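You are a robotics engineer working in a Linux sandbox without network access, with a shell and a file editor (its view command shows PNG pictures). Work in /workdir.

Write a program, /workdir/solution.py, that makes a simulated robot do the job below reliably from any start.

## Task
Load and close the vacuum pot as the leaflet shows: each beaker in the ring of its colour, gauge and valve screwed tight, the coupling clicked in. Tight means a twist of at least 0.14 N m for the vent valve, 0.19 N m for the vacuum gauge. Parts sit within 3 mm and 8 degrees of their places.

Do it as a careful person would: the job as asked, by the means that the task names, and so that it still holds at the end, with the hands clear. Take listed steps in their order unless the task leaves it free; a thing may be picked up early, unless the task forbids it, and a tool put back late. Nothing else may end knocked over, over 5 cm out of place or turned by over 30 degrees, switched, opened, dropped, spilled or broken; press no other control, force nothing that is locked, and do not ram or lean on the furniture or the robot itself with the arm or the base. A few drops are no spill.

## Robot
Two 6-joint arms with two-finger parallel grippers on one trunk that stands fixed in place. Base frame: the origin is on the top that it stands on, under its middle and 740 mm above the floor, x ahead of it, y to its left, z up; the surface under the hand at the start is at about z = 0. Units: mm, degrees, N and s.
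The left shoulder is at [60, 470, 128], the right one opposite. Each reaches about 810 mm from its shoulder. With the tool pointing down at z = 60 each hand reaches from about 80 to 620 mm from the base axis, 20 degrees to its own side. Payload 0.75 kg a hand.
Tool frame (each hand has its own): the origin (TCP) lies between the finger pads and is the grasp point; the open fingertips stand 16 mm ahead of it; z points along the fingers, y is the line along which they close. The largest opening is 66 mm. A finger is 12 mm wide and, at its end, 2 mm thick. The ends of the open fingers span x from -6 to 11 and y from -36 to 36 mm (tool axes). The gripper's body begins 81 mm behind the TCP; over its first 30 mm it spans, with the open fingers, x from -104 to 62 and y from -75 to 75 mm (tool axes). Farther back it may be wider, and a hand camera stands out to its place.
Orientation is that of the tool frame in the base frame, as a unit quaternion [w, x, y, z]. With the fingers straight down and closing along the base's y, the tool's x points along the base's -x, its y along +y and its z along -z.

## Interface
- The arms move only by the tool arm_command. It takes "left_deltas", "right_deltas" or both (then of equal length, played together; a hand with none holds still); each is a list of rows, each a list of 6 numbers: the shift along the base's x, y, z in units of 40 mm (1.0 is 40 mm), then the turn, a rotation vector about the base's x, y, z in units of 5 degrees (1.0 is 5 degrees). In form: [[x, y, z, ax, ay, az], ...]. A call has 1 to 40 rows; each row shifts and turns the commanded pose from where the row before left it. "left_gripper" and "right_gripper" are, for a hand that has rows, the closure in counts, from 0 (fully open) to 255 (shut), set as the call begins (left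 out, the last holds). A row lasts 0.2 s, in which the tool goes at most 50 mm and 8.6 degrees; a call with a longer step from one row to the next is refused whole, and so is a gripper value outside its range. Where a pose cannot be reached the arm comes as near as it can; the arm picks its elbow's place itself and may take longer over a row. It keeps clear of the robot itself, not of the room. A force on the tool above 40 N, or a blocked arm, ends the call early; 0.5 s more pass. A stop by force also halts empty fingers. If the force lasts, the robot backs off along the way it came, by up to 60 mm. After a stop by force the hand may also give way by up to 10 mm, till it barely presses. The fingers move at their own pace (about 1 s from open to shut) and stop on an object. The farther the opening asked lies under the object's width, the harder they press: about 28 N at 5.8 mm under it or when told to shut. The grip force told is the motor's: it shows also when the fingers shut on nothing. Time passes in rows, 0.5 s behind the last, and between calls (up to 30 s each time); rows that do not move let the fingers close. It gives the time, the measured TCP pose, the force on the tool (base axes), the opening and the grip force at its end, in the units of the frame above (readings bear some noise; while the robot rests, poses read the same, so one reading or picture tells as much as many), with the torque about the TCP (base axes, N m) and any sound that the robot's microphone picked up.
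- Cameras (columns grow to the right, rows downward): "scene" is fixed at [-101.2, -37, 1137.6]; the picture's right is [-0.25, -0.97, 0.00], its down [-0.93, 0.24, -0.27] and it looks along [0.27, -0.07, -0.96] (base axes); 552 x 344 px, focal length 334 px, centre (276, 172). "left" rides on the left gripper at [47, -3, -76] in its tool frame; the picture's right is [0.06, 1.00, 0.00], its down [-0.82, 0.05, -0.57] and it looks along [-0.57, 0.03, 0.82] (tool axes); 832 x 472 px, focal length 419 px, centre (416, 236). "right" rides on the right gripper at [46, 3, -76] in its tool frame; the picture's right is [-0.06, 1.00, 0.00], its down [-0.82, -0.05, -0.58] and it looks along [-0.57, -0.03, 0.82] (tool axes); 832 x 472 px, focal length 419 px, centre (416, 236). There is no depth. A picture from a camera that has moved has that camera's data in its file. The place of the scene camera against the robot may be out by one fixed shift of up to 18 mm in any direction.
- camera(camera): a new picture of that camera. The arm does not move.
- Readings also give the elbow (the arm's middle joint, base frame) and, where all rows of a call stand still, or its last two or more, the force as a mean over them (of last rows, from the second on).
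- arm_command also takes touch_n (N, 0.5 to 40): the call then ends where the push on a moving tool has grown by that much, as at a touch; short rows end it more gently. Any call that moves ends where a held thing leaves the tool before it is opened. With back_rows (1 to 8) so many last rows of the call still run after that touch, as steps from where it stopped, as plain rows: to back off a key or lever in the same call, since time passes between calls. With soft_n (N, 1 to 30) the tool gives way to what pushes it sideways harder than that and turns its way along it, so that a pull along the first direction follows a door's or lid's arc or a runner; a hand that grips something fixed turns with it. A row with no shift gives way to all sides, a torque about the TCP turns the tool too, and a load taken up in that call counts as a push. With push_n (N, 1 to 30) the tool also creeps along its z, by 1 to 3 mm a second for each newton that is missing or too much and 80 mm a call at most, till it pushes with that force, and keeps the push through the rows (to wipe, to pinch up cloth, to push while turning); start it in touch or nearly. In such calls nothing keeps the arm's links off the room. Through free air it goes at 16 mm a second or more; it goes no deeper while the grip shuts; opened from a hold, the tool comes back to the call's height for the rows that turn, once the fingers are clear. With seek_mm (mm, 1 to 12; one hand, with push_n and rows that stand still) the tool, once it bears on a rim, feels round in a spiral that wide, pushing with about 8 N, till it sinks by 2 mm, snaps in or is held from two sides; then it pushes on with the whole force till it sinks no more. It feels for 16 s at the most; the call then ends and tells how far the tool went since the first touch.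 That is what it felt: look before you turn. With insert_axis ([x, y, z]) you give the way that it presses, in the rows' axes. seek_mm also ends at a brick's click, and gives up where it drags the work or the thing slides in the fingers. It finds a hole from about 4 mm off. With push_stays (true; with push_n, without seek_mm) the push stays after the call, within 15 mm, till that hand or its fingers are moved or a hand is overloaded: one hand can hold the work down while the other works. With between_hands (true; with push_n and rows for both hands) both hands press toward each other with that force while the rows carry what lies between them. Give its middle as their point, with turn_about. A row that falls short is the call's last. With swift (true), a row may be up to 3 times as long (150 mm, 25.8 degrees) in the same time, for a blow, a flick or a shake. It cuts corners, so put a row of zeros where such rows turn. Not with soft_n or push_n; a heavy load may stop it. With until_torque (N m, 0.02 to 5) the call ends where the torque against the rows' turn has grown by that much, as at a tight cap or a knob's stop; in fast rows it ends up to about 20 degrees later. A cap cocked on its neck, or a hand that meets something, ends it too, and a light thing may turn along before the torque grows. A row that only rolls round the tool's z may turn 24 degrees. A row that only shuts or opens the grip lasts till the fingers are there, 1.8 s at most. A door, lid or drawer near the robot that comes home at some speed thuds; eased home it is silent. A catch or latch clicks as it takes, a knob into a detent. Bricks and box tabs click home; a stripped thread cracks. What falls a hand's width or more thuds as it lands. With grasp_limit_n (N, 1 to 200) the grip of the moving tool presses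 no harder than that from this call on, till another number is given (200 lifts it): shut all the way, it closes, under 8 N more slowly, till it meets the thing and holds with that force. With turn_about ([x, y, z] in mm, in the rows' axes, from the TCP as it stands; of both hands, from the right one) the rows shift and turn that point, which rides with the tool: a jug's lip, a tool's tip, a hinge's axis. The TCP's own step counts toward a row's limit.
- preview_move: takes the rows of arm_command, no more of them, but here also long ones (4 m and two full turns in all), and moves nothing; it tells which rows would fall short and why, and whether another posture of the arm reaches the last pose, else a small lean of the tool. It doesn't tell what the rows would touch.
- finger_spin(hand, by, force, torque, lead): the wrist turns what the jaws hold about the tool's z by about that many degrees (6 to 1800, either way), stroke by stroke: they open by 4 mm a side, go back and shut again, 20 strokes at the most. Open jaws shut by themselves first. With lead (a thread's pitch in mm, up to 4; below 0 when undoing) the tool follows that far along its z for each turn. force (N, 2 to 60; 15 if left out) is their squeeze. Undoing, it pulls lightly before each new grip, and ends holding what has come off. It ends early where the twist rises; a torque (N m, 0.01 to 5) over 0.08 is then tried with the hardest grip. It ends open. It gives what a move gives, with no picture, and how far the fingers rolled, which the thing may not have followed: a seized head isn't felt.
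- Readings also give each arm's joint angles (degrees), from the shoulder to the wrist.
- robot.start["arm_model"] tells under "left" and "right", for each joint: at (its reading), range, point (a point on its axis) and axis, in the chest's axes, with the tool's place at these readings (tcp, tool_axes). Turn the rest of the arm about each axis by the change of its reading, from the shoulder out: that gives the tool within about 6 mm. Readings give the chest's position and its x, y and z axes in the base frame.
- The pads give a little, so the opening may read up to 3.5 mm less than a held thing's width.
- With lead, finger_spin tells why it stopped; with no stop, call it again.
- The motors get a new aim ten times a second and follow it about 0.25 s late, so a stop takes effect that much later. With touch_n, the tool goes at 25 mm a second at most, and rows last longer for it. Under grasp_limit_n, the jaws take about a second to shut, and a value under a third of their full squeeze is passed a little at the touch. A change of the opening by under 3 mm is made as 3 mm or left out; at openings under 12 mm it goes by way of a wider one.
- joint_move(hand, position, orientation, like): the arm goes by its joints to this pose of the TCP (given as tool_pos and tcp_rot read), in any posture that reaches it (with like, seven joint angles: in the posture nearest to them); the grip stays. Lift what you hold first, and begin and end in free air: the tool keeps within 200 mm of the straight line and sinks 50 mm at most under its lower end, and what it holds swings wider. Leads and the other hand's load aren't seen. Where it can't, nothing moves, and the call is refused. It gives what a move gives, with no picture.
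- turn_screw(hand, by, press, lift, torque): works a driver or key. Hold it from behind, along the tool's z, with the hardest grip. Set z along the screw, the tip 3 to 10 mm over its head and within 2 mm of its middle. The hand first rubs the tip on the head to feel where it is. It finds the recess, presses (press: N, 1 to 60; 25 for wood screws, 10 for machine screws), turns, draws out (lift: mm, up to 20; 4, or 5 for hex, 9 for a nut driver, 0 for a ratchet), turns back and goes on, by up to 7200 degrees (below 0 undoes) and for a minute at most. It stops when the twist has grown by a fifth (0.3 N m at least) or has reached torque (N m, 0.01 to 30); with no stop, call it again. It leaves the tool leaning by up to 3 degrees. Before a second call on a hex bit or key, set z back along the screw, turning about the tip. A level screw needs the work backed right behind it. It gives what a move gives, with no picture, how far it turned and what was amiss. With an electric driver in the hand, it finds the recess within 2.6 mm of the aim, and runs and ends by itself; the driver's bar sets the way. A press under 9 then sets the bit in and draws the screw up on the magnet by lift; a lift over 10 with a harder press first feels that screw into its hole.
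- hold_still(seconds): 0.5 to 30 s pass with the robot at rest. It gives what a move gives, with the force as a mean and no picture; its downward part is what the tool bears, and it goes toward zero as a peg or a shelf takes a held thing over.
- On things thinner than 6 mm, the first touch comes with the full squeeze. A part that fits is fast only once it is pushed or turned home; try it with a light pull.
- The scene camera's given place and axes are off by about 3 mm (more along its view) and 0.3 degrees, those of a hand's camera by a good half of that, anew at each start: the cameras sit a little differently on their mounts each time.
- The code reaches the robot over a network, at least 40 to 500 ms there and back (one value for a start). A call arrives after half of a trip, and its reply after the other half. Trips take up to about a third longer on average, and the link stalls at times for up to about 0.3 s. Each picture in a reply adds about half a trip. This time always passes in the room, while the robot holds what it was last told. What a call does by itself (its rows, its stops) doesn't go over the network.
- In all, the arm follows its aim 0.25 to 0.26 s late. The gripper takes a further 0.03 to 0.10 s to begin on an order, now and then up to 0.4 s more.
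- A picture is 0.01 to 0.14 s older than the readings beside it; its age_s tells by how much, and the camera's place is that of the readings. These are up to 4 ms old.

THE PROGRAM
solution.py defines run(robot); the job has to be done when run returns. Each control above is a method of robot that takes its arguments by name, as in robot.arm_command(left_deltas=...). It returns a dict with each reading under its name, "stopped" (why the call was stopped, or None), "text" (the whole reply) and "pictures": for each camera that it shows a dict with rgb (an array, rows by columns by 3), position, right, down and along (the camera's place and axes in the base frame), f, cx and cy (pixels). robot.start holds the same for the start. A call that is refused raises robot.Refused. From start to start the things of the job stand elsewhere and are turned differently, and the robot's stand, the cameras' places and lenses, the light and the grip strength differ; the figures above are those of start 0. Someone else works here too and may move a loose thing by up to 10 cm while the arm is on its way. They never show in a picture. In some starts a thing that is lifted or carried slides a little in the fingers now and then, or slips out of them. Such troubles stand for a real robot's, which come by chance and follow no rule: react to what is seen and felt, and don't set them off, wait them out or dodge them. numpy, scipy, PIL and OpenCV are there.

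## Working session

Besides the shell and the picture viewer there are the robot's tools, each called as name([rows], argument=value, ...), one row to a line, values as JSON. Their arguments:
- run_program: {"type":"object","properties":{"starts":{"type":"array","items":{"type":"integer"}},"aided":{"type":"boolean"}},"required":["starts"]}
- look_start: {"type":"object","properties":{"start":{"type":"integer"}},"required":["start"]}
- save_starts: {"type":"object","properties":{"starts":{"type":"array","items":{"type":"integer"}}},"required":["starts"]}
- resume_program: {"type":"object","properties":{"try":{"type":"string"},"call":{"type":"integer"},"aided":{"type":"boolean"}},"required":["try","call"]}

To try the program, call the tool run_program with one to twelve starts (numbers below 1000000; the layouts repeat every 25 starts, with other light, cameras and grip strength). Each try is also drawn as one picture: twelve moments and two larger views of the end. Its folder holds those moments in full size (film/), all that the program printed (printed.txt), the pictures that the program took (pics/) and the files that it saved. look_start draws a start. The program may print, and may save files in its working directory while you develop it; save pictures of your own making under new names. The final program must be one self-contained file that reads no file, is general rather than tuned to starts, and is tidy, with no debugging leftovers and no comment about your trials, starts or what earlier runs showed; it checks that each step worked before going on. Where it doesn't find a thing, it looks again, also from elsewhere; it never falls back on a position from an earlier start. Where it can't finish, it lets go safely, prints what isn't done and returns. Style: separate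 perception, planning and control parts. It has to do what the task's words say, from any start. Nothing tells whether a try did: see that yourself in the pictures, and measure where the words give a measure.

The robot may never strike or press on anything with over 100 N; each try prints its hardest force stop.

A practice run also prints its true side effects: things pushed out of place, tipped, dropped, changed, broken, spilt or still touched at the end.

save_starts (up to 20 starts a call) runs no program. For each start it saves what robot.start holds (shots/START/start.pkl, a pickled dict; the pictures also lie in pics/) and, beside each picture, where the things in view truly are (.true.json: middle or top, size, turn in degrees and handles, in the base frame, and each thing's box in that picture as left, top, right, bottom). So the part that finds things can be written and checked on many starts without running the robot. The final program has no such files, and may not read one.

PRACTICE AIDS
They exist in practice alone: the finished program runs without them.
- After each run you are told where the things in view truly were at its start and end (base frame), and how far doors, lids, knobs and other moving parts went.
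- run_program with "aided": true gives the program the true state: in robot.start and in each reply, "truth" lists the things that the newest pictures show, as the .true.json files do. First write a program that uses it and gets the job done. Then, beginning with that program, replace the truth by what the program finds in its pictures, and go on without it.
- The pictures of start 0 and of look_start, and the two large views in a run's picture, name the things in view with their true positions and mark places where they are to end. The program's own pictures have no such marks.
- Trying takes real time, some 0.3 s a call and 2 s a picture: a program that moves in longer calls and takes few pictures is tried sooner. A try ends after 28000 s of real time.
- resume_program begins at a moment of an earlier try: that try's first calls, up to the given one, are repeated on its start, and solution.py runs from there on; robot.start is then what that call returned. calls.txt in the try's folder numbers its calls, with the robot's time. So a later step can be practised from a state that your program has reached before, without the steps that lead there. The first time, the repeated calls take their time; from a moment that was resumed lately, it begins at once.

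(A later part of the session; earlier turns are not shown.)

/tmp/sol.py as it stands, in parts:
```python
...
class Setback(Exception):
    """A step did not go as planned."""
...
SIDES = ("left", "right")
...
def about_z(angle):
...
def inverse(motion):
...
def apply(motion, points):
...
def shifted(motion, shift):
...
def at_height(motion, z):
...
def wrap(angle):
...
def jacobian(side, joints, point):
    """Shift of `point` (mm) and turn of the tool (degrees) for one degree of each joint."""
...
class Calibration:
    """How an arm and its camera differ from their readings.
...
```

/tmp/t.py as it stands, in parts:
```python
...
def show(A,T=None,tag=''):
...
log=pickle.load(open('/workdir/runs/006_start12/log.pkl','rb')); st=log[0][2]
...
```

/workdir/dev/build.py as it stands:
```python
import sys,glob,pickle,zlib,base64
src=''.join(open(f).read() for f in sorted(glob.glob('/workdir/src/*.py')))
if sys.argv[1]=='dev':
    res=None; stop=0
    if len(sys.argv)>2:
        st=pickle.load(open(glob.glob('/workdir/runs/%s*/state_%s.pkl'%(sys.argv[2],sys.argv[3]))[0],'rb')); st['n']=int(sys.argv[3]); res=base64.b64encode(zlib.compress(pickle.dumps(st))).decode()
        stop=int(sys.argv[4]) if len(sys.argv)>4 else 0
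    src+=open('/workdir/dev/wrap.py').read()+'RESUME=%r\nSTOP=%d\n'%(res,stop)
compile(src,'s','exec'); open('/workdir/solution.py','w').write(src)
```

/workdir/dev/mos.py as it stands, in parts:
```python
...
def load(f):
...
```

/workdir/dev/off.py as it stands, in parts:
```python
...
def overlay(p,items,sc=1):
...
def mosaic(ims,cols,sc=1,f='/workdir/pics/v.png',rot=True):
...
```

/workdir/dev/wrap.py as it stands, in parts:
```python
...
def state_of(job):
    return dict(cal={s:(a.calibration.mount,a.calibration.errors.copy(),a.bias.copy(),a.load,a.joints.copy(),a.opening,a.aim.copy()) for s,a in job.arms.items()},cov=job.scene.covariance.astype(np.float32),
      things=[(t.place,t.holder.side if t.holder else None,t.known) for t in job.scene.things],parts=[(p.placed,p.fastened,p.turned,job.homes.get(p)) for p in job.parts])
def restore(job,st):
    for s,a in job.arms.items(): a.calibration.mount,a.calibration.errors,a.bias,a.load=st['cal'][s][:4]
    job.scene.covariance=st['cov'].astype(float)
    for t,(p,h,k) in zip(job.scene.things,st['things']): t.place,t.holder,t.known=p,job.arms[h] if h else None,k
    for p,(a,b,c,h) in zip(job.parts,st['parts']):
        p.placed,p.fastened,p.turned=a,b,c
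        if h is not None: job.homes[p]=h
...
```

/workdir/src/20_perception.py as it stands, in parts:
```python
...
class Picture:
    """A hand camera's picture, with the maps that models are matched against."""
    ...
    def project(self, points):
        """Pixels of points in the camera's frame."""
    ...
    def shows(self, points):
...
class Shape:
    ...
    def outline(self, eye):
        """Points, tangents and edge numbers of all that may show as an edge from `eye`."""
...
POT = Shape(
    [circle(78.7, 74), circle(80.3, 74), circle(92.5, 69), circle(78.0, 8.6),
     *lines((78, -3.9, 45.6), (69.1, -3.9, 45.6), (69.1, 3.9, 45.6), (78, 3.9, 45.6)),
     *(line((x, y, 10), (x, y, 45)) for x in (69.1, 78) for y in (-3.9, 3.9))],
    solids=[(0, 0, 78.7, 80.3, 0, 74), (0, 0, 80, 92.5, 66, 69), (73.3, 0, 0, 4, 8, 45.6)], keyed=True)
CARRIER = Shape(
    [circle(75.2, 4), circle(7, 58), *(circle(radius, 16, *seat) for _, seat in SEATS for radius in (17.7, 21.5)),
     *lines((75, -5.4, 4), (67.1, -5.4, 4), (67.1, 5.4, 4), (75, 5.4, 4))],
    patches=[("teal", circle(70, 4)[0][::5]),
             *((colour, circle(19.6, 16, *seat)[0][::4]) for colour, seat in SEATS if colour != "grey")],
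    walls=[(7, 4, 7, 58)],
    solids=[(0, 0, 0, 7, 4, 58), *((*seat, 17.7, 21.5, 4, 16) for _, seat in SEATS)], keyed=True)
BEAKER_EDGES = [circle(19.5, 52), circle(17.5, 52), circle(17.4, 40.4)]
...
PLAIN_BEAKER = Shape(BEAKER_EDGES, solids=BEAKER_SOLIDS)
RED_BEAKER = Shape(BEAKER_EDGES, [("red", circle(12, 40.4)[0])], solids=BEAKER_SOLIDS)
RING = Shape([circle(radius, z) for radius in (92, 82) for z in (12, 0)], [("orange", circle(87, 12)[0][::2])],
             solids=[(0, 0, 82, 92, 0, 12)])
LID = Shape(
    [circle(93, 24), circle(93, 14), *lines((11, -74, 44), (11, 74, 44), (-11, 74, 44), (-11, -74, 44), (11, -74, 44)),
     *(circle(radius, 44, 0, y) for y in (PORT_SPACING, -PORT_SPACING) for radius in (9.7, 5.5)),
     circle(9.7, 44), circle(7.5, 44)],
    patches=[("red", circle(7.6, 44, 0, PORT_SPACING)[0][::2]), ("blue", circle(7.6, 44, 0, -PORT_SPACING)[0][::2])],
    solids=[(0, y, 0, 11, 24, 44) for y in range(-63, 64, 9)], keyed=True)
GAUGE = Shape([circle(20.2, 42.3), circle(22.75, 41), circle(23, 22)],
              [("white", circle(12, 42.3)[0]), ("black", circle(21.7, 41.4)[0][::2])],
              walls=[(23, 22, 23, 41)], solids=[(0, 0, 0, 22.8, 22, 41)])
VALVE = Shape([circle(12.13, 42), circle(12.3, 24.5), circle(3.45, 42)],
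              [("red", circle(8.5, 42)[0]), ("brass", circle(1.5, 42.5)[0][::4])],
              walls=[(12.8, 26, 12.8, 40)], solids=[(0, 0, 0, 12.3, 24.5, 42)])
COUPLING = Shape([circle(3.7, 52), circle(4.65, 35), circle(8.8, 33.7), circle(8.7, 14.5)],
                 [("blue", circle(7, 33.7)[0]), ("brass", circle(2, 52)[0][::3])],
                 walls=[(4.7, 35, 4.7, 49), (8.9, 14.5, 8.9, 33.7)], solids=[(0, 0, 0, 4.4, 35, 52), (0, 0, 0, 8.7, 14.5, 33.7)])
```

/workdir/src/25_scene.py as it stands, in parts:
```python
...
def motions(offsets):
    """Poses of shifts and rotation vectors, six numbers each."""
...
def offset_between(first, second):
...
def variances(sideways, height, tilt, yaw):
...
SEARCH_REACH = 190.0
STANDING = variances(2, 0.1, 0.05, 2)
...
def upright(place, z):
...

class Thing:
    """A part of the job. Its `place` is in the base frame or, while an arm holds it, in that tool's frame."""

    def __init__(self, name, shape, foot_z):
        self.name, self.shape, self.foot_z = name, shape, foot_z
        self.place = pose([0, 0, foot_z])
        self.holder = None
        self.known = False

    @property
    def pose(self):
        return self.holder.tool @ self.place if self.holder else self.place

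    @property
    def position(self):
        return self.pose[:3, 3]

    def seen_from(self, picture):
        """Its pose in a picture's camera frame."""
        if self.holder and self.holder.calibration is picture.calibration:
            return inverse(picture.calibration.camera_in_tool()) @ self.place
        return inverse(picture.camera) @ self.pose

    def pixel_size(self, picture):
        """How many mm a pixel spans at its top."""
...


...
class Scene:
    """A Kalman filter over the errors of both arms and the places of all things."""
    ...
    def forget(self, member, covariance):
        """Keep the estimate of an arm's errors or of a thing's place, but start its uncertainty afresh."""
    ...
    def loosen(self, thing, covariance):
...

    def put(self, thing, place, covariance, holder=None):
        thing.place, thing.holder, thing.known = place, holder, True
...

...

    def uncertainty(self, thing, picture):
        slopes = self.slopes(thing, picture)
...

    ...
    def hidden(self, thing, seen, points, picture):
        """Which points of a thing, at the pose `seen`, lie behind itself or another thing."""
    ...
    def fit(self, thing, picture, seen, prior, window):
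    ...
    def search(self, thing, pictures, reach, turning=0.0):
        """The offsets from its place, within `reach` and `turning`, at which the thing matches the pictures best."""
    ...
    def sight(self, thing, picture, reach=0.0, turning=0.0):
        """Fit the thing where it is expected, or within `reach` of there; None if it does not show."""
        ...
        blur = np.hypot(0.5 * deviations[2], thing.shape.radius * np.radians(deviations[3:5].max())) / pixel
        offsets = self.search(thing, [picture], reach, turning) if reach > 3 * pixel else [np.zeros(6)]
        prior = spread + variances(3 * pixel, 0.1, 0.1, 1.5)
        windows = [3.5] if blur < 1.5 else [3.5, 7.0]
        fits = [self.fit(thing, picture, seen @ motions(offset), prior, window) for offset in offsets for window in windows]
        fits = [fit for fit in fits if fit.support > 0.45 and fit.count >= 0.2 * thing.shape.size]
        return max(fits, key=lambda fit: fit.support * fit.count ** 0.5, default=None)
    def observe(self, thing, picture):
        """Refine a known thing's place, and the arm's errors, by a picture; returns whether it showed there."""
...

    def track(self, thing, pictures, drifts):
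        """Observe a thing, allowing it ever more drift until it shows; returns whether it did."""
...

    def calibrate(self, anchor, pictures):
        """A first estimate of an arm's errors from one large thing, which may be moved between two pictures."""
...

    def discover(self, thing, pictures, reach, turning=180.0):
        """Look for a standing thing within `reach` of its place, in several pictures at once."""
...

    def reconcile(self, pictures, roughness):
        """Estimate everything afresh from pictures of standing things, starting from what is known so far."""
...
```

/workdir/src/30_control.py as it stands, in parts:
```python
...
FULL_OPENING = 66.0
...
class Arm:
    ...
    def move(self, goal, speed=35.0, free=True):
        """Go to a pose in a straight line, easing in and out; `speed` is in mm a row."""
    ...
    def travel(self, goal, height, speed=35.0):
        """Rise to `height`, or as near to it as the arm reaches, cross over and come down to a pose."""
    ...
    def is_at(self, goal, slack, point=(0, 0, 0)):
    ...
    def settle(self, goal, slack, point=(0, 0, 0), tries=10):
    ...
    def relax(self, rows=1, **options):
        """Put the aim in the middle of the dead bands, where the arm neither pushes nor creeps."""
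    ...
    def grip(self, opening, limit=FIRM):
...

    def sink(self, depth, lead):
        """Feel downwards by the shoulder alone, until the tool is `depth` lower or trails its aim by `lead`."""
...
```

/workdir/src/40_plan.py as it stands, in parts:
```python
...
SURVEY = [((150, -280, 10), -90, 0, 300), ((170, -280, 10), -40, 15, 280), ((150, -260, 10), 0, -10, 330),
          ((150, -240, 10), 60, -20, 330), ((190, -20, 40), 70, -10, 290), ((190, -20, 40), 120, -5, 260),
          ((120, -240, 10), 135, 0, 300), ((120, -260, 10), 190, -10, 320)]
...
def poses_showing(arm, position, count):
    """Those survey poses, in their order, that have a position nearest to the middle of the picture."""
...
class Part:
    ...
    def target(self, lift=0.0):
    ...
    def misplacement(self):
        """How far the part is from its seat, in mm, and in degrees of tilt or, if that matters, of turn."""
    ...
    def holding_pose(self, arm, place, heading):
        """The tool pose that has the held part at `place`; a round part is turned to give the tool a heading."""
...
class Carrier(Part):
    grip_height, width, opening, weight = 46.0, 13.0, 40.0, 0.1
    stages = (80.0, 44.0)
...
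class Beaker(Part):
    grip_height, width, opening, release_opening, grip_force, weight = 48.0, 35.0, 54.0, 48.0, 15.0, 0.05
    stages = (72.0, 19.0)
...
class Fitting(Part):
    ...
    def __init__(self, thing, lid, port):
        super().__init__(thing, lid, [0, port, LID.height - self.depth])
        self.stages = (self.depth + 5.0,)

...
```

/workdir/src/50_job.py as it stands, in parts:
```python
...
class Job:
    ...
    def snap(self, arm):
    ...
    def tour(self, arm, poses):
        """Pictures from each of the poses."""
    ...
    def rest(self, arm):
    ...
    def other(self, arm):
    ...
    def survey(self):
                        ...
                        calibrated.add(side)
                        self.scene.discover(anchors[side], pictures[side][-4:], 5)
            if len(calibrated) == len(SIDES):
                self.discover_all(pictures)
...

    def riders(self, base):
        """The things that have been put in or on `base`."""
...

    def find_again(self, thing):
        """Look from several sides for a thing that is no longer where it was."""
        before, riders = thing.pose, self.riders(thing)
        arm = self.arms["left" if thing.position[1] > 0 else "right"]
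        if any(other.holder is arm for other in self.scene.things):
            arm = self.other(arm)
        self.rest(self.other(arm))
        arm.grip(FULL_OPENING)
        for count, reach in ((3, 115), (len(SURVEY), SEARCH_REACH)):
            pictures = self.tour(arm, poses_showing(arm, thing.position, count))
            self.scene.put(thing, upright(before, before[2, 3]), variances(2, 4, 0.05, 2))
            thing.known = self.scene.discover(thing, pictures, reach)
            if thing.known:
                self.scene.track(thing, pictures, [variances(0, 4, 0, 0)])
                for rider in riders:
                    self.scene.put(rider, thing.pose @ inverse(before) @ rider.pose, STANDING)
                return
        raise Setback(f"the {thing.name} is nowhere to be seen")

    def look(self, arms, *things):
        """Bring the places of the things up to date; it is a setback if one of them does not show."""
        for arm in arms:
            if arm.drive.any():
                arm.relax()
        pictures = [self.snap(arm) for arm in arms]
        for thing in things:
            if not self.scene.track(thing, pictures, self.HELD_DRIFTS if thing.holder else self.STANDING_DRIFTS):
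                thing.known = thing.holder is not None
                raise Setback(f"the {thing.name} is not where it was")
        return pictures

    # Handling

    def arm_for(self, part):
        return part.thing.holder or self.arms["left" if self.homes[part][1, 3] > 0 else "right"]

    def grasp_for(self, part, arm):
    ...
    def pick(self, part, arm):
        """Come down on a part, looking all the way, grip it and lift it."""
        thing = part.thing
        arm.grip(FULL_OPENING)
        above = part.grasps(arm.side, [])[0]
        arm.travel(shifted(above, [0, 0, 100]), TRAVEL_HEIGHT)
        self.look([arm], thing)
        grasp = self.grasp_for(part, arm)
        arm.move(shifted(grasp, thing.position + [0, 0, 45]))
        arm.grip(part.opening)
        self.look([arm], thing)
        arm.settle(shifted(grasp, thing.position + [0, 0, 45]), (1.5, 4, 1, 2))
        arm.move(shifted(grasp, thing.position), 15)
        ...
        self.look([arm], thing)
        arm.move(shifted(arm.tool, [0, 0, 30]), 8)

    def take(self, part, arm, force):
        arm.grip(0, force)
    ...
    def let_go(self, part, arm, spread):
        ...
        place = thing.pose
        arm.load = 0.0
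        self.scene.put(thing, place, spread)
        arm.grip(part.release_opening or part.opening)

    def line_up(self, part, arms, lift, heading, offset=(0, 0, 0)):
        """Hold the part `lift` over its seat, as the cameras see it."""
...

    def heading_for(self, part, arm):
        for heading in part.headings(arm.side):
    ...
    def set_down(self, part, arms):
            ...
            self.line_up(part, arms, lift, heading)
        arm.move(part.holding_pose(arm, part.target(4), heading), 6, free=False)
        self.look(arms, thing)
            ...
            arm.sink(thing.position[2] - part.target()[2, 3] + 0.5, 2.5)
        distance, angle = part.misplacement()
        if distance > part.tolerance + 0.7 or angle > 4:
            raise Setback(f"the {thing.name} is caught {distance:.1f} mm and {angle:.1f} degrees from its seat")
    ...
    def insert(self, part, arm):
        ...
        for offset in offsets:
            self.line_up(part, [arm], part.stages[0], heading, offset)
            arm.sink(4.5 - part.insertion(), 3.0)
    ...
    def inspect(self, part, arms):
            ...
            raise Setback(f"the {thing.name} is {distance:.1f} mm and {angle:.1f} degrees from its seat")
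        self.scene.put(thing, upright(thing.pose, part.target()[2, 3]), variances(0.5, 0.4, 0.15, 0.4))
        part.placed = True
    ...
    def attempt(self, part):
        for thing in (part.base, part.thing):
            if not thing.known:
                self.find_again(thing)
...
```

```bash
cd /workdir; cat > dev/tr.sh <<'E'
#!/bin/bash
# tr.sh RUNGLOB : compact trace
cat /workdir/runs/$1*/trace.txt | sed 's/  */ /g; s/\[ /[/g; s/ \]/]/g; s/\. / /g; s/\.\]/]/g; s/-0\.\([0-9]\)/-.\1/g; s/ 0\.\([0-9]\)/ .\1/g; s/TRUE-est/T/; s/ beaker//'
E
chmod +x dev/tr.sh; dev/tr.sh 034 | sed -n '/found pot/,/CHECKPOINT.*white/p' | cut -c1-150
```

```text
56 104 found pot [211.6 -29.6 -0] 2.3
56 104 found carrier [79.1 168.9 7.9] 2.1
56 104 found red [245.3 -236.2 8] -.0
56 104 found white [173.4 -308.2 8] .0
56 104 found grey [173.4 -236.3 8] -.0
56 104 found red [245.3 -308.2 8] -.0
56 104 found sealing ring [209.4 -272.2 8] 1.2
56 104 found lid [212.5 291.9 8.1] 2.2
56 104 found vacuum gauge [44.3 -262.1 15] 9.5
56 104 found vent valve [44.6 -187.3 15] -13.1
56 104 found hose coupling [44.5 -337.4 11] 13.0
56 104 CHECKPOINT 56 fit carrier
57 134 grip [66] r [237.9 -327 254.3] h32 f[-1 -1 3] tw0.01 w65.9
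58 137 move r [195.6 -249.5 194.6] h86 f[7 5 4] tw0.07 w65.9 e [-1 .1 -.4]
59 139 move r [195.8 -250.4 146.1] h86 f[0 0 6] tw0.11 w65.9 e [-.8 -.9 1.1]
59 139 PICK carrier real 139 
60 140 grip [66] l [238.1 329.2 254.9] h-34 f[-1 -1 2] tw0.03 w65.9
61 142 move l [79.6 168.8 195.4] h-93 f[1 10 -4] tw-.01 w65.9 e [0.5 -.1 .4]
62 144 move l [79.4 168.9 155.8] h-93 f[1 -1 5] tw0.02 w65.9 e [0.3 -0 1.9]
64 144 obs carrier l #64 sup .87 n517 s1 [79.1 169.1 7.9] tilt .0 T [-9.1 -3.1 .1] y-0 t0 z8
66 146 move l [80.1 169.4 100.1] h-93 f[0 -1 6] tw-.01 w65.9 e [0.9 .4 1.2]
67 148 grip [40] l [80.6 169.7 99] h-93 f[0 -3 -2] tw0.00 w40.0
68 148 obs carrier l #68 sup .86 n426 s3 [79.3 169.1 7.9] tilt .0 T [-9.3 -3.1 .1] y-0 t0 z8
68 148 settle l [80.6 169.8 99] h-93 f[0 -3 -2] tw0.00 w40.0 e [1.3 .7 .1 .3 .1 -.2]
69 151 move l [79.1 168.7 54.1] h-94 f[0 -2 6] tw-.05 w40.0 e [-.2 -.3 .3]
71 152 obs carrier l #71 sup .77 n383 s0 [79.1 169.2 7.9] tilt .0 T [-9.1 -3.2 .1] y-0 t0 z8
71 152 settle l [78.9 169.2 53.9] h-94 f[0 -0 -2] tw-.02 w40.0 e [-.3 .1 .1 .3 .1 -.4]
72 154 grip [0 200] l [78.9 169.3 54.1] h-94 f[-0 -1 0] tw-.06 w15.1
73 154 obs carrier H l #73 sup .81 n255 s2 [78.5 170 7.8] tilt .0 T [-9.5 -4.1 .2] y-0 t0 z8
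74 158 move l [79 170.4 82] h-94 f[1 -0 -10] tw-.01 w15.1 e [0.1 1.1 -2.1]
74 158 CHECKPOINT 74 set_down carrier
74 158 SET_DOWN carrier real 157 
74 158 LINE_UP carrier real 157 (80.0, -73.109698885115)
75 159 move l [78.6 171.1 139.4] h-94 f[1 -0 -10] tw0.03 w15.1 e [-.4 .7 -2.8]
76 164 move l [211.2 -29.3 144.8] h-94 f[-7 23 -7] tw0.02 w15.1 e [-.9 1.1 2.6]
77 165 move l [212 -30.2 134.3] h-93 f[2 -5 4] tw-.02 w15.1 e [-.1 .2 -.3]
81 166 obs carrier H l #80 sup .79 n256 s-0 [211.7 -29.7 87.7] tilt .2 T [-9.7 -3.4 .3] y0 t0 z88
81 166 obs carrier H r #81 sup .83 n666 s21 [211 -29.9 87.6] tilt .2 T [-9 -3.2 .4] y0 t0 z88
81 166 obs pot l #80 NONE [211.7 -29.6 -0] tilt .0 T [-9.7 -2.4 0] y-0 t0 z0
81 166 obs pot r #81 sup .61 n371 s17 [211.6 -28.9 -0] tilt .0 T [-9.6 -3.1 0] y-0 t0 z0
82 169 settle l [212.3 -29.5 134] h-94 f[-0 0 -2] tw0.01 w15.1 e [0.1 .2 -.8 -0 -.2 0]
85 170 obs carrier H l #84 sup .77 n257 s0 [211.7 -28.5 87.6] tilt .2 T [-9.6 -3.5 .4] y-0 t0 z88
85 170 obs carrier H r #85 sup .84 n666 s8 [211.4 -28.8 87.7] tilt .2 T [-9.4 -3.2 .3] y-0 t0 z88
85 170 obs pot l #84 NONE [211.6 -28.9 -0] tilt .0 T [-9.6 -3 0] y-0 t0 z0
85 170 obs pot r #85 sup .61 n372 s8 [211.7 -28.3 -0] tilt .1 T [-9.7 -3.6 0] y-0 t0 z0
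85 170 LINE_UP carrier real 174 (44.0, -73.109698885115)
86 173 move l [212.8 -29.2 103.8] h-94 f[2 -4 5] tw-.04 w15.1 e [0.3 -.1 5]
89 174 obs carrier H l #88 sup .75 n255 s1 [212.2 -28.6 56.8] tilt .5 T [-9.2 -3.7 -.3] y-0 t0 z57
89 174 obs carrier H r #89 sup .91 n600 s4 [212 -28.7 56.8] tilt .4 T [-9 -3.5 -.3] y-0 t0 z57
89 174 obs pot l #88 sup .47 n218 s7 [211.3 -29.2 -0] tilt .1 T [-9.3 -2.7 0] y-0 t0 z0
89 174 obs pot r #89 sup .69 n430 s9 [211.5 -29.2 -.1] tilt .0 T [-9.6 -2.8 .1] y0 t0 z0
95 181 settle l [212.2 -30.2 98.6] h-94 f[-6 21 -4] tw-.02 w15.1 e [-.3 -.4 -.1 -.1 .2 -.2]
98 182 obs carrier H l #97 sup .76 n257 s0 [211.6 -30.5 52.2] tilt .5 T [-9.7 -3.7 -.7] y0 t0 z52
98 182 obs carrier H r #98 sup .89 n595 s7 [211.6 -30.7 52.2] tilt .4 T [-9.7 -3.5 -.7] y0 t0 z52
98 182 obs pot l #97 sup .51 n219 s3 [211.3 -29.5 -0] tilt .0 T [-9.4 -2.5 0] y-0 t0 z0
98 182 obs pot r #98 sup .64 n433 s12 [211.7 -29.5 -0] tilt .0 T [-9.8 -2.5 0] y-0 t0 z0
99 185 settle l [212.2 -30.2 98.4] h-94 f[2 -6 -1] tw-.01 w15.1 e [-.4 -.2 -.2 -.1 .3 -.1]
102 186 obs carrier H l #101 sup .76 n254 s0 [211.2 -29.1 52.1] tilt .4 T [-9.3 -4 -.6] y-0 t0 z52
102 186 obs carrier H r #102 sup .88 n596 s7 [211.1 -29.3 52] tilt .3 T [-9.3 -3.7 -.5] y-0 t0 z52
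102 186 obs pot l #101 NONE [211.7 -29.5 -0] tilt .0 T [-9.7 -2.5 0] y-0 t0 z0
102 186 obs pot r #102 sup .69 n434 s7 [211.8 -29.4 -0] tilt .1 T [-9.8 -2.6 0] y-0 t0 z0
103 191 move l [212.2 -30.7 60.7] h-94 f[1 -4 5] tw-.01 w15.1 e [-.2 -.7 2]
106 191 obs carrier H l #105 sup .75 n244 s0 [211.6 -30.3 14] tilt .4 T [-9.7 -2.9 .5] y-0 t0 z14
106 191 obs carrier H r #106 sup .83 n274 s7 [211.7 -30.2 14.1] tilt .3 T [-9.7 -3 .4] y-0 t0 z14
106 191 settle l [212.3 -30.7 60.4] h-94 f[2 -6 -1] tw0.01 w15.1 e [-.1 -.7 1.8 -.3 -0 -.1]
115 201 sink [6.3 2.5] l [212.2 -31.1 56.7] h-94 f[2 -4 4] tw0.04 w15.1
116 203 grip [40] l [212.2 -31.3 56.5] h-94 f[3 -9 0] tw0.00 w40.0
116 203 INSPECT carrier real 213 
117 204 move l [212.4 -30.8 88.7] h-94 f[-1 1 -8] tw0.02 w40.0 e [0.2 .6 -2.8]
118 206 grip [66] l [212.4 -30.8 91.7] h-94 f[-4 13 -5] tw-.01 w65.9
120 206 obs carrier l #119 sup .76 n507 s4 [211.4 -31 7.7] tilt .1 T [-9.4 -3 .3] y-0 t0 z8
120 206 obs carrier r #120 sup .88 n201 s6 [211.5 -31 7.9] tilt .1 T [-9.5 -3 .1] y-0 t0 z8
120 206 obs pot l #119 sup .72 n316 s7 [211.5 -29.5 0] tilt .1 T [-9.6 -2.5 -0] y-1 t0 z0
120 206 obs pot r #120 sup .64 n439 s26 [211.5 -29.2 -0] tilt .1 T [-9.5 -2.8 0] y-1 t0 z0
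120 206 PLACED carrier 1.7 .1
120 206 CHECKPOINT 120 fit red
121 209 move l [211.7 -29.1 199.5] h-94 f[-6 24 -10] tw-.07 w65.9 e [-.6 1.2 4.5]
122 212 move l [230.4 328.4 250.1] h-30 f[8 -7 4] tw0.01 w65.9 e [0.4 -1.6 .1]
122 212 PICK red real 220 
123 213 grip [66] r [195.6 -251.7 146] h86 f[-0 3 1] tw-.11 w65.9
124 214 move r [195.6 -253.3 193.7] h86 f[1 2 -8] tw-.09 w65.9 e [-0 -1.6 -1.3]
125 217 move r [245.7 -235.6 193.4] h52 f[-6 -8 -7] tw0.03 w65.9 e [0.2 .2 -1.6]
126 218 move r [245.8 -235.4 156.4] h52 f[1 1 5] tw0.01 w65.9 e [0.2 .4 .4]
128 219 obs red r #128 sup .90 n162 s1 [245.3 -235.8 8] tilt .0 T [-9.3 -3.2 0] y0 t0 z8
130 221 move r [245.6 -234.4 100.6] h51 f[2 1 5] tw0.00 w65.9 e [0.3 1.4 -.4]
131 222 grip [54] r [244.5 -234.7 99.5] h51 f[-2 -4 -3] tw0.01 w54.0
132 222 obs red r #132 NONE [245.3 -235.8 8] tilt .0 T [-34.3 13.8 0] y0 t0 z8
132 222 obs red r #132 NONE [245.3 -235.8 8] tilt .0 T [-34.3 13.8 0] y0 t0 z8
132 222 SETBACK the red is not where it was
132 222 RECOVER red real 228 
133 224 move r [244.7 -235.3 113.8] h51 f[-1 0 -7] tw-.07 w54.0 e [0.1 -.6 -.7]
133 224 FIND red
134 225 grip [66] r [244.9 -235.2 114.2] h51 f[2 4 -2] tw-.01 w65.9
135 226 move r [244.5 -235.3 154.7] h51 f[0 0 -7] tw0.04 w65.9 e [-.3 -.1 -.3]
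136 231 move r [59.8 -177.3 155.2] h-40 f[2 -9 -4] tw0.04 w65.9 e [0.3 .4 .2]
137 232 move r [58.5 -177.5 128.2] h-40 f[0 2 5] tw-.04 w65.9 e [-1 .2 2.2]
140 234 move r [58 -179.2 152.9] h-40 f[0 1 -8] tw0.06 w65.9 e [0.1 -1.2 -2.1]
141 237 move r [41.5 -249.2 224.5] h-0 f[-1 10 4] tw-.07 w65.9 e [0.1 1.7 .7]
144 241 move r [107.6 -294.8 238.9] h60 f[-5 -7 -6] tw-.07 w65.9 e [0.3 1.1 -.6]
146 242 obs red r #139 sup .68 n162 s7 [218 -218.1 9.6] tilt .0 T [-7 -3.9 -1.6] y0 t0 z8
146 242 obs red r #143 sup .83 n162 s6 [219.7 -218.9 8.6] tilt .0 T [-8.8 -3.1 -.6] y0 t0 z8
146 242 obs red r #146 sup .86 n162 s4 [220.3 -219 8.2] tilt .0 T [-9.3 -3 -.2] y0 t0 z8
146 242 FOUND red [220.3 -219 8.2] T [-9.3 -3 -.2] y0 t0 z8
146 242 PICK red real 242 
147 245 grip [66] r [107.8 -294.6 239.1] h60 f[-0 -1 -1] tw0.02 w65.9
148 247 move r [221.3 -219.8 195.6] h58 f[-4 -6 -3] tw0.02 w65.9 e [1 -.8 .6]
149 248 move r [220.4 -218.1 157.4] h58 f[2 -0 5] tw0.03 w65.9 e [0.1 .9 1.2]
151 249 obs red r #151 sup .90 n162 s1 [220.2 -219 8.2] tilt .0 T [-9.2 -3 -.2] y0 t0 z8
153 251 move r [220.8 -218.1 102.8] h58 f[-1 1 6] tw0.02 w65.9 e [0.6 .9 1.6]
154 252 grip [54] r [220.6 -218.2 102.1] h58 f[-1 -2 -2] tw0.00 w54.0
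155 252 obs red r #155 sup .85 n162 s-1 [220.3 -219 8.2] tilt .0 T [-9.3 -3 -.2] y0 t0 z8
155 252 settle r [220.6 -218.2 102.2] h58 f[-1 -2 -2] tw0.00 w54.0 e [0.2 .8 1 .1 .1 .1]
156 255 move r [220.5 -218.5 55.9] h57 f[1 2 6] tw0.00 w54.0 e [0.2 .5 -.3]
158 256 obs red r #158 sup .78 n162 s-2 [220.3 -219 8.3] tilt .0 T [-9.3 -3 -.3] y0 t0 z8
158 256 settle r [220.6 -218.5 55.3] h58 f[2 1 -1] tw0.01 w54.0 e [0.3 .5 -.9 -0 .1 .1]
159 258 grip [0 15] r [220.6 -218.4 55.4] h58 f[-1 1 0] tw-.03 w37.0
160 258 obs red H r #160 sup .76 n107 s-0 [220.4 -218.5 8.1] tilt .4 T [-9.5 -3.3 -.1] y0 t0 z8
161 260 move r [219.7 -218.5 83.6] h58 f[1 0 -9] tw0.00 w36.7 e [-.9 -0 -1.8]
161 260 CHECKPOINT 161 set_down red
161 260 SET_DOWN red real 258 
161 260 LINE_UP red real 258 (72.0, 47.44619702849778)
162 262 move r [219.6 -218.9 141.8] h58 f[0 0 -9] tw-.03 w36.7 e [-.1 -.4 -1.4]
163 265 move r [241.2 .4 144.9] h48 f[-6 -18 -6] tw0.01 w36.7 e [0.4 -.7 1.7]
164 266 move r [240.2 2.9 133.2] h48 f[2 2 5] tw0.03 w36.7 e [-.6 1.8 1.6]
166 267 obs red H r #166 sup .76 n106 s19 [240.1 3 87] tilt .1 T [-9 -3.1 -1.5] y0 t0 z86
166 267 obs carrier r #166 sup .85 n146 s4 [211.4 -30.9 8.2] tilt .1 T [-9.4 -3.1 -.2] y-0 t0 z8
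168 270 settle r [240.7 1.7 131.5] h48 f[3 9 2] tw-.05 w36.7 e [-.2 -.3 .4 -.7 .1 .4]
170 271 obs red H r #170 sup .77 n106 s8 [239.6 .5 85] tilt .8 T [-8.7 -2.8 -1] y0 t0 z84
170 271 obs carrier r #170 sup .85 n156 s2 [211.7 -31 8] tilt .2 T [-9.6 -3 -0] y-0 t0 z8
171 274 settle r [242 2 131.4] h47 f[1 0 -1] tw0.05 w36.7 e [0.7 -.1 .8 -.7 .1 -.3]
173 274 obs red H r #173 sup .75 n106 s0 [241.3 .5 85.1] tilt .8 T [-8.3 -2.9 -1.1] y0 t1 z84
173 274 obs carrier r #173 sup .85 n149 s1 [211.6 -30.9 8] tilt .3 T [-9.5 -3.2 -0] y-0 t0 z8
173 274 LINE_UP red real 274 (19.0, 47.44619702849778)
174 277 move r [240.5 1 78.9] h48 f[1 3 4] tw0.02 w36.7 e [-.7 -.7 1.4]
176 278 obs red H r #176 sup .75 n106 s2 [240.1 .1 31.5] tilt .4 T [-9 -2 -2] y0 t1 z30
176 278 obs carrier r #176 sup .77 n176 s3 [211.7 -30.8 7.8] tilt .2 T [-9.6 -3.2 .2] y-0 t0 z8
177 281 move r [240.6 1.6 61.8] h47 f[0 -2 2] tw0.02 w36.7 e [-.6 -.1 -.6]
179 282 obs red H r #179 sup .75 n106 s9 [240.2 1.9 15] tilt .5 T [-9.1 -2.8 -1.5] y0 t1 z13
180 284 settle r [240.5 1.5 61.6] h47 f[-1 -2 -2] tw0.01 w36.7 e [-.6 .1 -1 .2 -.1 0]
188 291 sink [3.5 2.5] r [240.4 2.5 59.9] h47 f[-3 -10 4] tw-.04 w36.5
189 292 grip [48] r [240.3 2.4 58.9] h47 f[1 5 -0] tw0.02 w47.5
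189 292 INSPECT red real 293 
190 294 move r [240 2.7 92.7] h47 f[-1 -1 -7] tw-.03 w47.5 e [-.3 .3 -1.2]
191 296 grip [66] r [240.1 3 93] h47 f[3 8 0] tw0.03 w65.9
192 296 obs red r #192 sup .88 n162 s1 [240.4 1.9 12.4] tilt .0 T [-9.4 -2.9 -.4] y0 t0 z12
192 296 obs carrier r #192 sup .70 n186 s0 [211.7 -30.8 7.7] tilt .2 T [-9.6 -3.2 .3] y-0 t0 z8
192 296 PLACED red 1.2 .2
192 296 CHECKPOINT 192 fit white
```

```bash
cd /workdir; dev/tr.sh 034 | grep -n -B4 -A1 "SETBACK the carrier" | cut -c1-130;  dev/tr.sh 034 | sed -n '/CHECKPOINT.*fit sealing/,$p' | grep -E "obs|FOUND" | head -14 | cut -c1-140; dev/tr.sh 034 | grep -E "PLACED|END"
cat >> dev/off.py <<'E'
NAMES=['pot','carrier','red beaker','white beaker','grey beaker','red beaker 2','ring','lid','gauge','valve','coupling']
class FakeArm:
    def __init__(s,c,j): s.calibration=c; s.joints=j; s.side=c.side
    @property
    def tool(s): return s.calibration.tool(s.joints)
def load_log(run):
    f=open(glob.glob('/workdir/runs/%s*/log.pk'%run)[0],'rb'); L={}
    while 1:
        try: r=pickle.load(f); L[r[0]]=r
        except EOFError: return L
def moment(rec):
    n,side,sh,truth,st=rec; arms={}
    for s in SIDES:
        c=Calibration(s,st['cal'][s][0]); c.errors=st['cal'][s][1].copy(); arms[s]=FakeArm(c,st['cal'][s][4])
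    T={n:Thing(n,sp,z) for n,sp,z in zip(NAMES,(POT,CARRIER,RED_BEAKER,PLAIN_BEAKER,PLAIN_BEAKER,RED_BEAKER,RING,LID,GAUGE,VALVE,COUPLING),(0,8,8,8,8,8,8,8,15,15,11))}
    S=Scene([a.calibration for a in arms.values()],T.values()); S.covariance=st['cov'].astype(float); S.truth=truth; S.arms=arms
    for t,(p,h,k) in zip(T.values(),st['things']): t.place,t.holder,t.known=p,arms[h] if h else None,k
    sh=dict(sh); sh['rgb']=cv2.imdecode(sh['rgb'],1)
    return S,T,Picture(sh,arms[side].calibration,st['cal'][side][5])
def draw(S,ts,p):
    it=[]
    for t in ts:
        se=t.seen_from(p); pts,_,_=t.shape.outline(inverse(se)[:3,3]); P=apply(se,pts); ok=~S.hidden(t,se,pts,p)&(P[:,2]>10); sh=p.shows(P)
        it+=[(p.project(P[ok&sh]),(0,255,0)),(p.project(P[ok&~sh]),(0,90,255))]
    return overlay(p,it)
E
```

```text
200-222 334 move r [179.5 -.8 80.5] h137 f[0 2 4] tw-.02 w36.7 e [-.6 .9 2.4]
201-224 335 obs white H r #224 sup .79 n108 s6 [179.3 -.1 32.7] tilt .7 T [-9.2 -2.6 -.7] y0 t1 z32
202-224 335 obs carrier r #224 NONE [215.2 -27 7.9] tilt .3 T [-13.1 -7 .1] y-7 t0 z8
203-224 335 obs carrier r #224 NONE [215.2 -27 7.9] tilt .3 T [-13.1 -7 .1] y-7 t0 z8
204:224 335 SETBACK the carrier is not where it was
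205-224 335 RECOVER white real 331 
372 523 obs sealing ring r #372 sup .82 n165 s3 [209.5 -271.6 7.9] tilt .1 T [-9.5 -3.4 .1] y0 t0 z8
376 526 obs sealing ring r #376 NONE [209.5 -271.6 7.9] tilt .1 T [-9.5 -3.4 .1] y0 t0 z8
376 526 obs sealing ring r #376 NONE [209.5 -271.6 7.9] tilt .1 T [-9.5 -3.4 .1] y0 t0 z8
392 555 obs sealing ring r #384 sup .97 n340 s1 [209.4 -271.9 7.6] tilt .0 T [-9.4 -3.1 .4] y0 t0 z8
392 555 obs sealing ring r #388 sup .98 n373 s2 [209.5 -272 7.7] tilt .0 T [-9.5 -3 .3] y0 t0 z8
392 555 obs sealing ring r #392 sup .91 n320 s1 [209.5 -272 7.8] tilt .0 T [-9.5 -3 .2] y0 t0 z8
392 555 FOUND sealing ring [209.5 -272 7.8] T [-9.5 -3 .2] y0 t0 z8
400 569 obs sealing ring r #400 sup .85 n162 s5 [209.3 -271.6 7.7] tilt .0 T [-9.3 -3.4 .3] y0 t0 z8
404 572 obs sealing ring r #404 NONE [209.3 -271.6 7.7] tilt .0 T [-9.3 -3.4 .3] y0 t0 z8
404 572 obs sealing ring r #404 NONE [209.3 -271.6 7.7] tilt .0 T [-9.3 -3.4 .3] y0 t0 z8
420 600 obs sealing ring r #412 sup .98 n339 s1 [209.4 -271.7 7.6] tilt .0 T [-9.4 -3.3 .4] y0 t0 z8
420 600 obs sealing ring r #416 sup .97 n377 s2 [209.4 -271.9 7.5] tilt .0 T [-9.4 -3.1 .5] y0 t0 z8
420 600 obs sealing ring r #420 sup .92 n319 s1 [209.5 -271.9 7.6] tilt .0 T [-9.5 -3.1 .4] y0 t0 z8
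420 600 FOUND sealing ring [209.5 -271.9 7.6] T [-9.5 -3.1 .4] y0 t0 z8
120 206 PLACED carrier 1.7 .1
192 296 PLACED red 1.2 .2
266 396 PLACED white .9 .1
310 447 PLACED grey .1 .0
363 508 PLACED red .2 .1
573 845 END real 665 cpu 130
```

```bash
cd /workdir; export OMP_NUM_THREADS=1 OPENBLAS_NUM_THREADS=1; dev/tr.sh 034 | awk '$1>=205 && $1<=224' | grep obs | cut -c1-130; cat > /tmp/t2.py <<'E'
exec(open('/workdir/dev/off.py').read())
L=load_log('034'); ims=[]
ks=[k for k in L if 205<=k<=224][-3:]
for k,ns in [(k,('carrier','white beaker')) for k in ks]+[(372,('ring',)),(376,('ring',)),(80,('pot','carrier'))]:
    S,T,p=moment(L[k]); ims.append(draw(S,[T[n] for n in ns],p))
mosaic(ims,3,0.63)
E
python /tmp/t2.py
```

```text
206 312 obs white r #206 sup .81 n162 s2 [173.5 -307.9 8] tilt .0 T [-9.5 -3.1 -0] y0 t0 z8
212 318 obs white H r #212 sup .86 n108 s1 [173.3 -308.1 8.4] tilt .3 T [-8.4 -2.9 -.4] y0 t0 z8
218 328 obs white H r #218 sup .79 n108 s5 [179.6 -.8 84.4] tilt .5 T [-9.4 -3.1 -.9] y0 t1 z83
218 328 obs carrier r #218 NONE [211.7 -30.8 7.7] tilt .2 T [-9.6 -3.2 .3] y-0 t0 z8
218 328 obs carrier r #218 sup .56 n144 s10 [215.6 -27.4 8] tilt .3 T [-13.5 -6.6 0] y-7 t0 z8
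221 332 obs white H r #221 sup .78 n108 s1 [181.3 -1.7 85.3] tilt .9 T [-9.9 -3.3 -1.8] y0 t1 z84
221 332 obs carrier r #221 sup .58 n145 s5 [215.2 -27 7.9] tilt .3 T [-13.1 -7 .1] y-7 t0 z8
224 335 obs white H r #224 sup .79 n108 s6 [179.3 -.1 32.7] tilt .7 T [-9.2 -2.6 -.7] y0 t1 z32
224 335 obs carrier r #224 NONE [215.2 -27 7.9] tilt .3 T [-13.1 -7 .1] y-7 t0 z8
224 335 obs carrier r #224 NONE [215.2 -27 7.9] tilt .3 T [-13.1 -7 .1] y-7 t0 z8
```

View /workdir/pics/v.png

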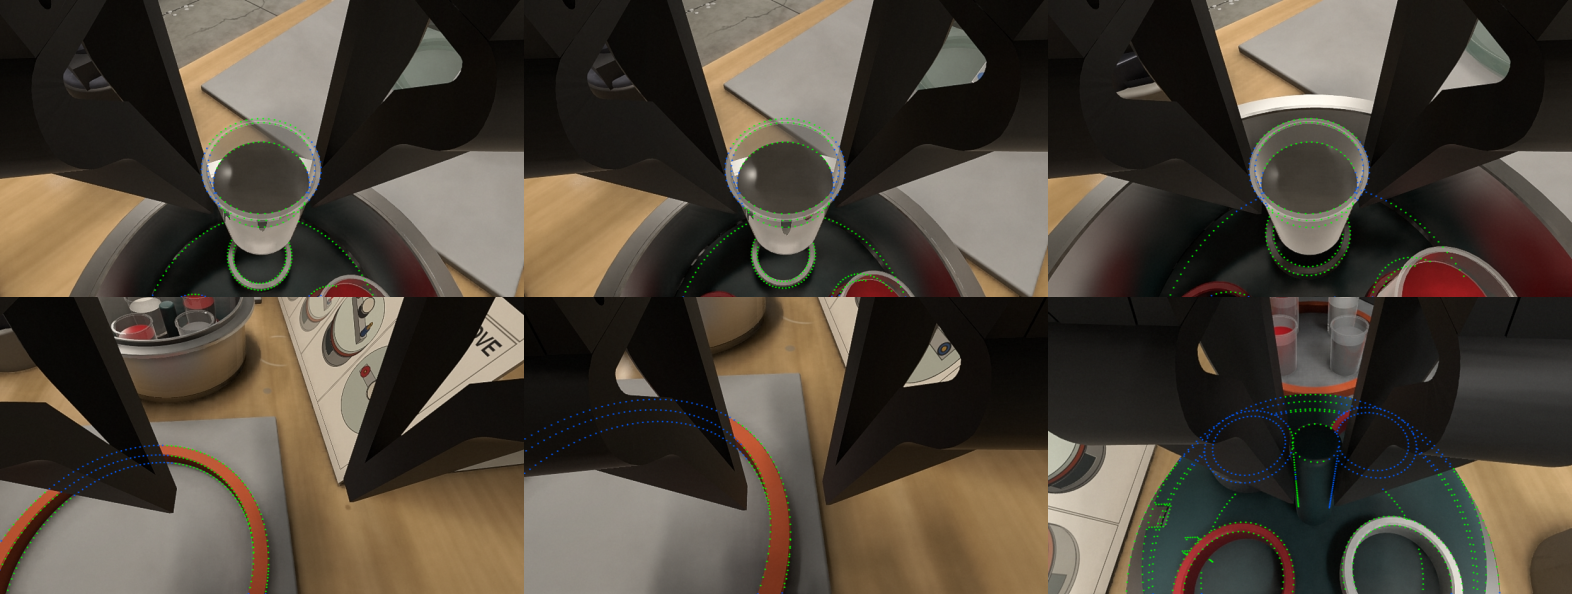

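```bash
cd /workdir; cat > dev/ed.py <<'E'
def edit(f,*pairs):
    f='/workdir/'+f; s=open(f).read()
    for a,b in zip(pairs[::2],pairs[1::2]):
        if isinstance(a,tuple):
            i=s.index(a[0]); j=s.index(a[1],i+1) if a[1] else len(s); s=s[:i]+b+s[j:]
        else:
            assert s.count(a)==1,(s.count(a),a); s=s.replace(a,b)
    open(f,'w').write(s)
E
python - <<'E'
exec(open('/workdir/dev/ed.py').read())
edit('src/20_perception.py',"    solids=[(0, 0, 0, 7, 4, 58), *(","    solids=[(0, 0, 0, 75.2, 0, 4), (0, 0, 0, 7, 4, 58), *(")
edit('src/25_scene.py',
('class Thing:','    @property\n    def position'),'''class Thing:
    """Something on the table. Its `place` is given against the tool of the arm that holds it (`holder`), or
    against the thing that it has been put on (`base`), or else in the base frame."""

    def __init__(self, name, shape, foot_z):
        self.name, self.shape, self.foot_z = name, shape, foot_z
        self.place = pose([0, 0, foot_z])
        self.holder = self.base = None
        self.known = False

    @property
    def pose(self):
        if self.holder:
            return self.holder.tool @ self.place
        return self.base.pose @ self.place if self.base else self.place

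    @property
    def stack(self):
        """The thing itself and all that it rests on."""
        return [self] + (self.base.stack if self.base else [])

''',
('    def put(self','    def uncertainty'),'''    def put(self, thing, place, covariance, holder=None, base=None):
        thing.place, thing.holder, thing.base, thing.known = place, holder, base, True
        self.forget(thing, covariance)

    def slopes(self, thing, picture):
        """How the thing's pose in a picture depends on the state."""
        seen = thing.seen_from(picture)
        slopes = np.zeros((6, len(self.covariance)))
        for member in thing.stack:
            relative = inverse(member.pose) @ thing.pose
            slopes[:3, self.slots[member]] = relative[:3, :3].T @ np.c_[np.eye(3), np.radians(np.cross(relative[:3, 3], np.eye(3)))]
            slopes[3:, self.slots[member]] = relative[:3, :3].T @ np.eye(6)[3:]
        for calibration in {picture.calibration, thing.holder.calibration if thing.holder else picture.calibration}:
            for index, errors in enumerate(np.eye(len(Calibration.SPREAD)) * 1e-3):
                calibration.errors += errors
                slopes[:, self.slots[calibration].start + index] = offset_between(seen, thing.seen_from(picture)) / 1e-3
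                calibration.errors -= errors
        return slopes

''',
"        offsets = self.search(thing, [picture], reach, turning) if reach > 3 * pixel else [np.zeros(6)]\n","        offsets = self.search(thing, [picture], reach, turning) if reach > 3 * pixel else [np.zeros(6)]\n        support, share = (0.55, 0.15) if reach > 6 else (0.42, 0.05)\n",
"fit.support > 0.45 and fit.count >= 0.2 * thing.shape.size]","fit.support > support and fit.count >= max(20, share * thing.shape.size)]",
('    def track(self','    def calibrate'),'''    def track(self, things, pictures, drifts):
        """Observe things that rest on one another, allowing ever more drift; returns whether any of them showed."""
        for drift in drifts:
            for thing in things:
                self.loosen(thing, drift)
            if any([self.observe(thing, picture) for thing in things for picture in pictures]):
                return True
        return False

''',
('    def discover(self','    def reconcile'),'''    def discover(self, thing, pictures, reach):
        """Look for a standing thing, with all that it rests on, within `reach` of its place in several pictures at once."""
        bottom, origin = thing.stack[-1], thing.pose
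        place = bottom.place
        for offset in self.search(thing, pictures, reach, 180):
            bottom.place = upright(origin @ motions(offset) @ inverse(origin) @ place, place[2, 3])
            if any(self.sight(thing, picture) for picture in pictures):
                return True
        bottom.place = place
        return False

''')
edit('src/30_control.py','''    def sink(self, depth, lead):''','''    def above(self, goal, height):
        """The pose from which sinking by `height` leads to the goal."""
        joints = self.calibration.joints(goal)
        return self.calibration.tool(joints + np.eye(6)[1] * height / jacobian(self.side, joints, goal[:3, 3])[2, 1])

    def sink(self, depth, lead):''')
edit('src/40_plan.py',"grip_height, width, opening, weight = 46.0, 13.0,","grip_height, width, opening, weight = 46.0, 15.0,",
"= 48.0, 35.0, 54.0","= 48.0, 36.5, 54.0",
"self.stages = (self.depth + 5.0,)","self.stages = (self.depth + 5.0,)")
edit('src/50_job.py',
"                        self.scene.discover(anchors[side], pictures[side][-4:], 5)\n","                        self.scene.put(anchors[side], anchors[side].place, STANDING)\n                        self.scene.discover(anchors[side], pictures[side][-4:], 5)\n",
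('    def riders(self','    # Handling'),'''    def find_again(self, thing):
        """Look from several sides for a thing that is no longer where it was. The closed pot is known by its lid."""
        landmark = self.lid if thing is self.pot and self.lid.base else thing
        before = upright(thing.pose, thing.position[2])
        arm = self.arms["left" if thing.position[1] > 0 else "right"]
        if any(other.holder is arm for other in self.scene.things):
            arm = self.other(arm)
        self.rest(self.other(arm))
        arm.grip(FULL_OPENING)
        for count, reach in ((3, 115), (len(SURVEY), SEARCH_REACH)):
            pictures = self.tour(arm, poses_showing(arm, before[:3, 3], count))
            for height in dict.fromkeys([before[2, 3], thing.foot_z]):
                self.scene.put(thing, at_height(before, height), variances(2, 4, 0.05, 2))
                thing.known = (self.scene.discover(landmark, pictures, reach)
                               and self.scene.track([landmark], pictures, self.STANDING_DRIFTS))
                if thing.known:
                    return
        raise Setback(f"the {thing.name} is nowhere to be seen")

    def look(self, arms, *things):
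        """Bring the places of the things up to date; it is a setback if one of them does not show."""
        for arm in arms:
            if arm.drive.any():
                arm.relax()
        pictures = [self.snap(arm) for arm in arms]
        for thing in things:
            members = thing.stack if thing in self.seated else [thing]
            if not self.scene.track(members, pictures, self.HELD_DRIFTS if thing.holder else self.STANDING_DRIFTS):
                members[-1].known = thing.holder is not None
                raise Setback(f"the {thing.name} is not where it was")

    @property
    def seated(self):
        return [self.pot] + [part.thing for part in self.parts if part.placed]

''',
'''        arm.grip(part.opening)
        self.look([arm], thing)
        arm.settle(shifted(grasp, thing.position + [0, 0, 45])''','''        self.look([arm], thing)
        arm.grip(part.opening)
        arm.settle(shifted(grasp, thing.position + [0, 0, 45])''',
'''        arm.move(shifted(arm.tool, [0, 0, 30]), 8)
''','''        arm.move(shifted(arm.tool, [0, 0, 30]), 8)
        self.scene.loosen(thing, variances(0.3, 1.2, 0.5, 0.5))
''',
'''        thing = part.thing
        place = thing.pose
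        arm.load = 0.0
        self.scene.put(thing, place, spread)
''','''        arm.load = 0.0
        self.scene.put(part.thing, inverse(part.base.pose) @ part.thing.pose, spread, base=part.base)
''',
('    def line_up(','    def heading_for'),'''    def line_up(self, part, arms, lift, heading, drop=0.0, offset=(0, 0, 0)):
        """Hold the part, as the cameras see it, so that sinking by `drop` brings it to `lift` over its seat."""
        arm, thing = arms[0], part.thing

        def goal():
            return arm.above(part.holding_pose(arm, shifted(part.target(lift), offset), heading), drop)

        arm.travel(goal(), self.carrying_height(part, arm), 25 if lift > 10 else 8)
        for _ in range(6):
            self.look(arms, thing, part.base)
            if arm.is_at(goal(), np.multiply(part.slack, 1.4), thing.place[:3, 3]):
                return
            arm.settle(goal(), part.slack, thing.place[:3, 3])

    def carrying_height(self, part, arm):
        """The TCP's height at which the held part clears what stands in and on the pot."""
        top = max(thing.position[2] + thing.shape.height for thing in self.seated)
        return top + 22 + (arm.tool[2, 3] - part.thing.position[2])

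''',
('        arm.move(part.holding_pose(arm, part.target(4)','        distance, angle = part.misplacement()\n        if distance > part.tolerance + 0.7'),
'''        goal = arm.above(part.holding_pose(arm, part.target(), heading), 4)
        arm.move(goal, 6, free=False)
        self.look(arms, thing)
        if part.misplacement()[0] < 9 and part.misplacement()[1] < 4:
            arm.settle(arm.above(part.holding_pose(arm, part.target(), heading), 4), part.slack, thing.place[:3, 3], 4)
            arm.sink(thing.position[2] - part.target()[2, 3] + 0.5, 2.5)
''',
"self.line_up(part, [arm], part.stages[0], heading, offset)","self.line_up(part, [arm], part.depth, heading, 4.5, offset)",
"self.scene.put(thing, upright(thing.pose, part.target()[2, 3]), variances(0.5, 0.4, 0.15, 0.4))","self.scene.put(thing, upright(thing.place, part.seat[2, 3]), variances(0.5, 0.4, 0.15, 0.4), base=part.base)",
"        for thing in (part.base, part.thing):\n            if not thing.known:","        for thing in (self.pot, part.thing):\n            if not thing.known:",
)
edit('dev/wrap.py',"t.holder.side if t.holder else None,t.known) for t","t.holder.side if t.holder else job.scene.things.index(t.base) if t.base else None,t.known) for t",
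"t.place,t.holder,t.known=p,job.arms[h] if h else None,k","t.place,t.holder,t.base,t.known=p,job.arms.get(h),job.scene.things[h] if isinstance(h,int) else None,k")
edit('dev/off.py',"t.place,t.holder,t.known=p,arms[h] if h else None,k","t.place,t.holder,t.base,t.known=p,arms.get(h),S.things[h] if isinstance(h,int) else None,k")
E
cat > /tmp/t2.py <<'E'
exec(open('/workdir/dev/off.py').read())
L=load_log('034'); S,T,p=moment(L[224]); t=T['carrier']; b=T['pot']; b.place=b.place@motions([1,2,3,4,5,6]); t.base=b; t.place=pose([10,20,30],about_z(40))
sl=S.slopes(t,p)[:,S.slots[b]]; se=t.seen_from(p); P=b.place; N=[]
for d in np.eye(6)*1e-3: b.place=P@motions(d); N.append(offset_between(se,t.seen_from(p))/1e-3)
print(np.abs(sl-np.array(N).T).max())
E
python /tmp/t2.py; dev/tr.sh 034 | grep CHECKPOINT | tail -2; sed -n 362,365p runs/034*/calls.txt
```

```text
4.569285416478053e-06
328 470 CHECKPOINT 328 set_down red
363 508 CHECKPOINT 363 fit sealing ring
362 507.9 s arm_command
363 508.1 s camera
364 510.2 s arm_command
365 513.5 s arm_command
```

```bash
cd /workdir; python dev/build.py dev 034 363
```

```text
(no output)
```

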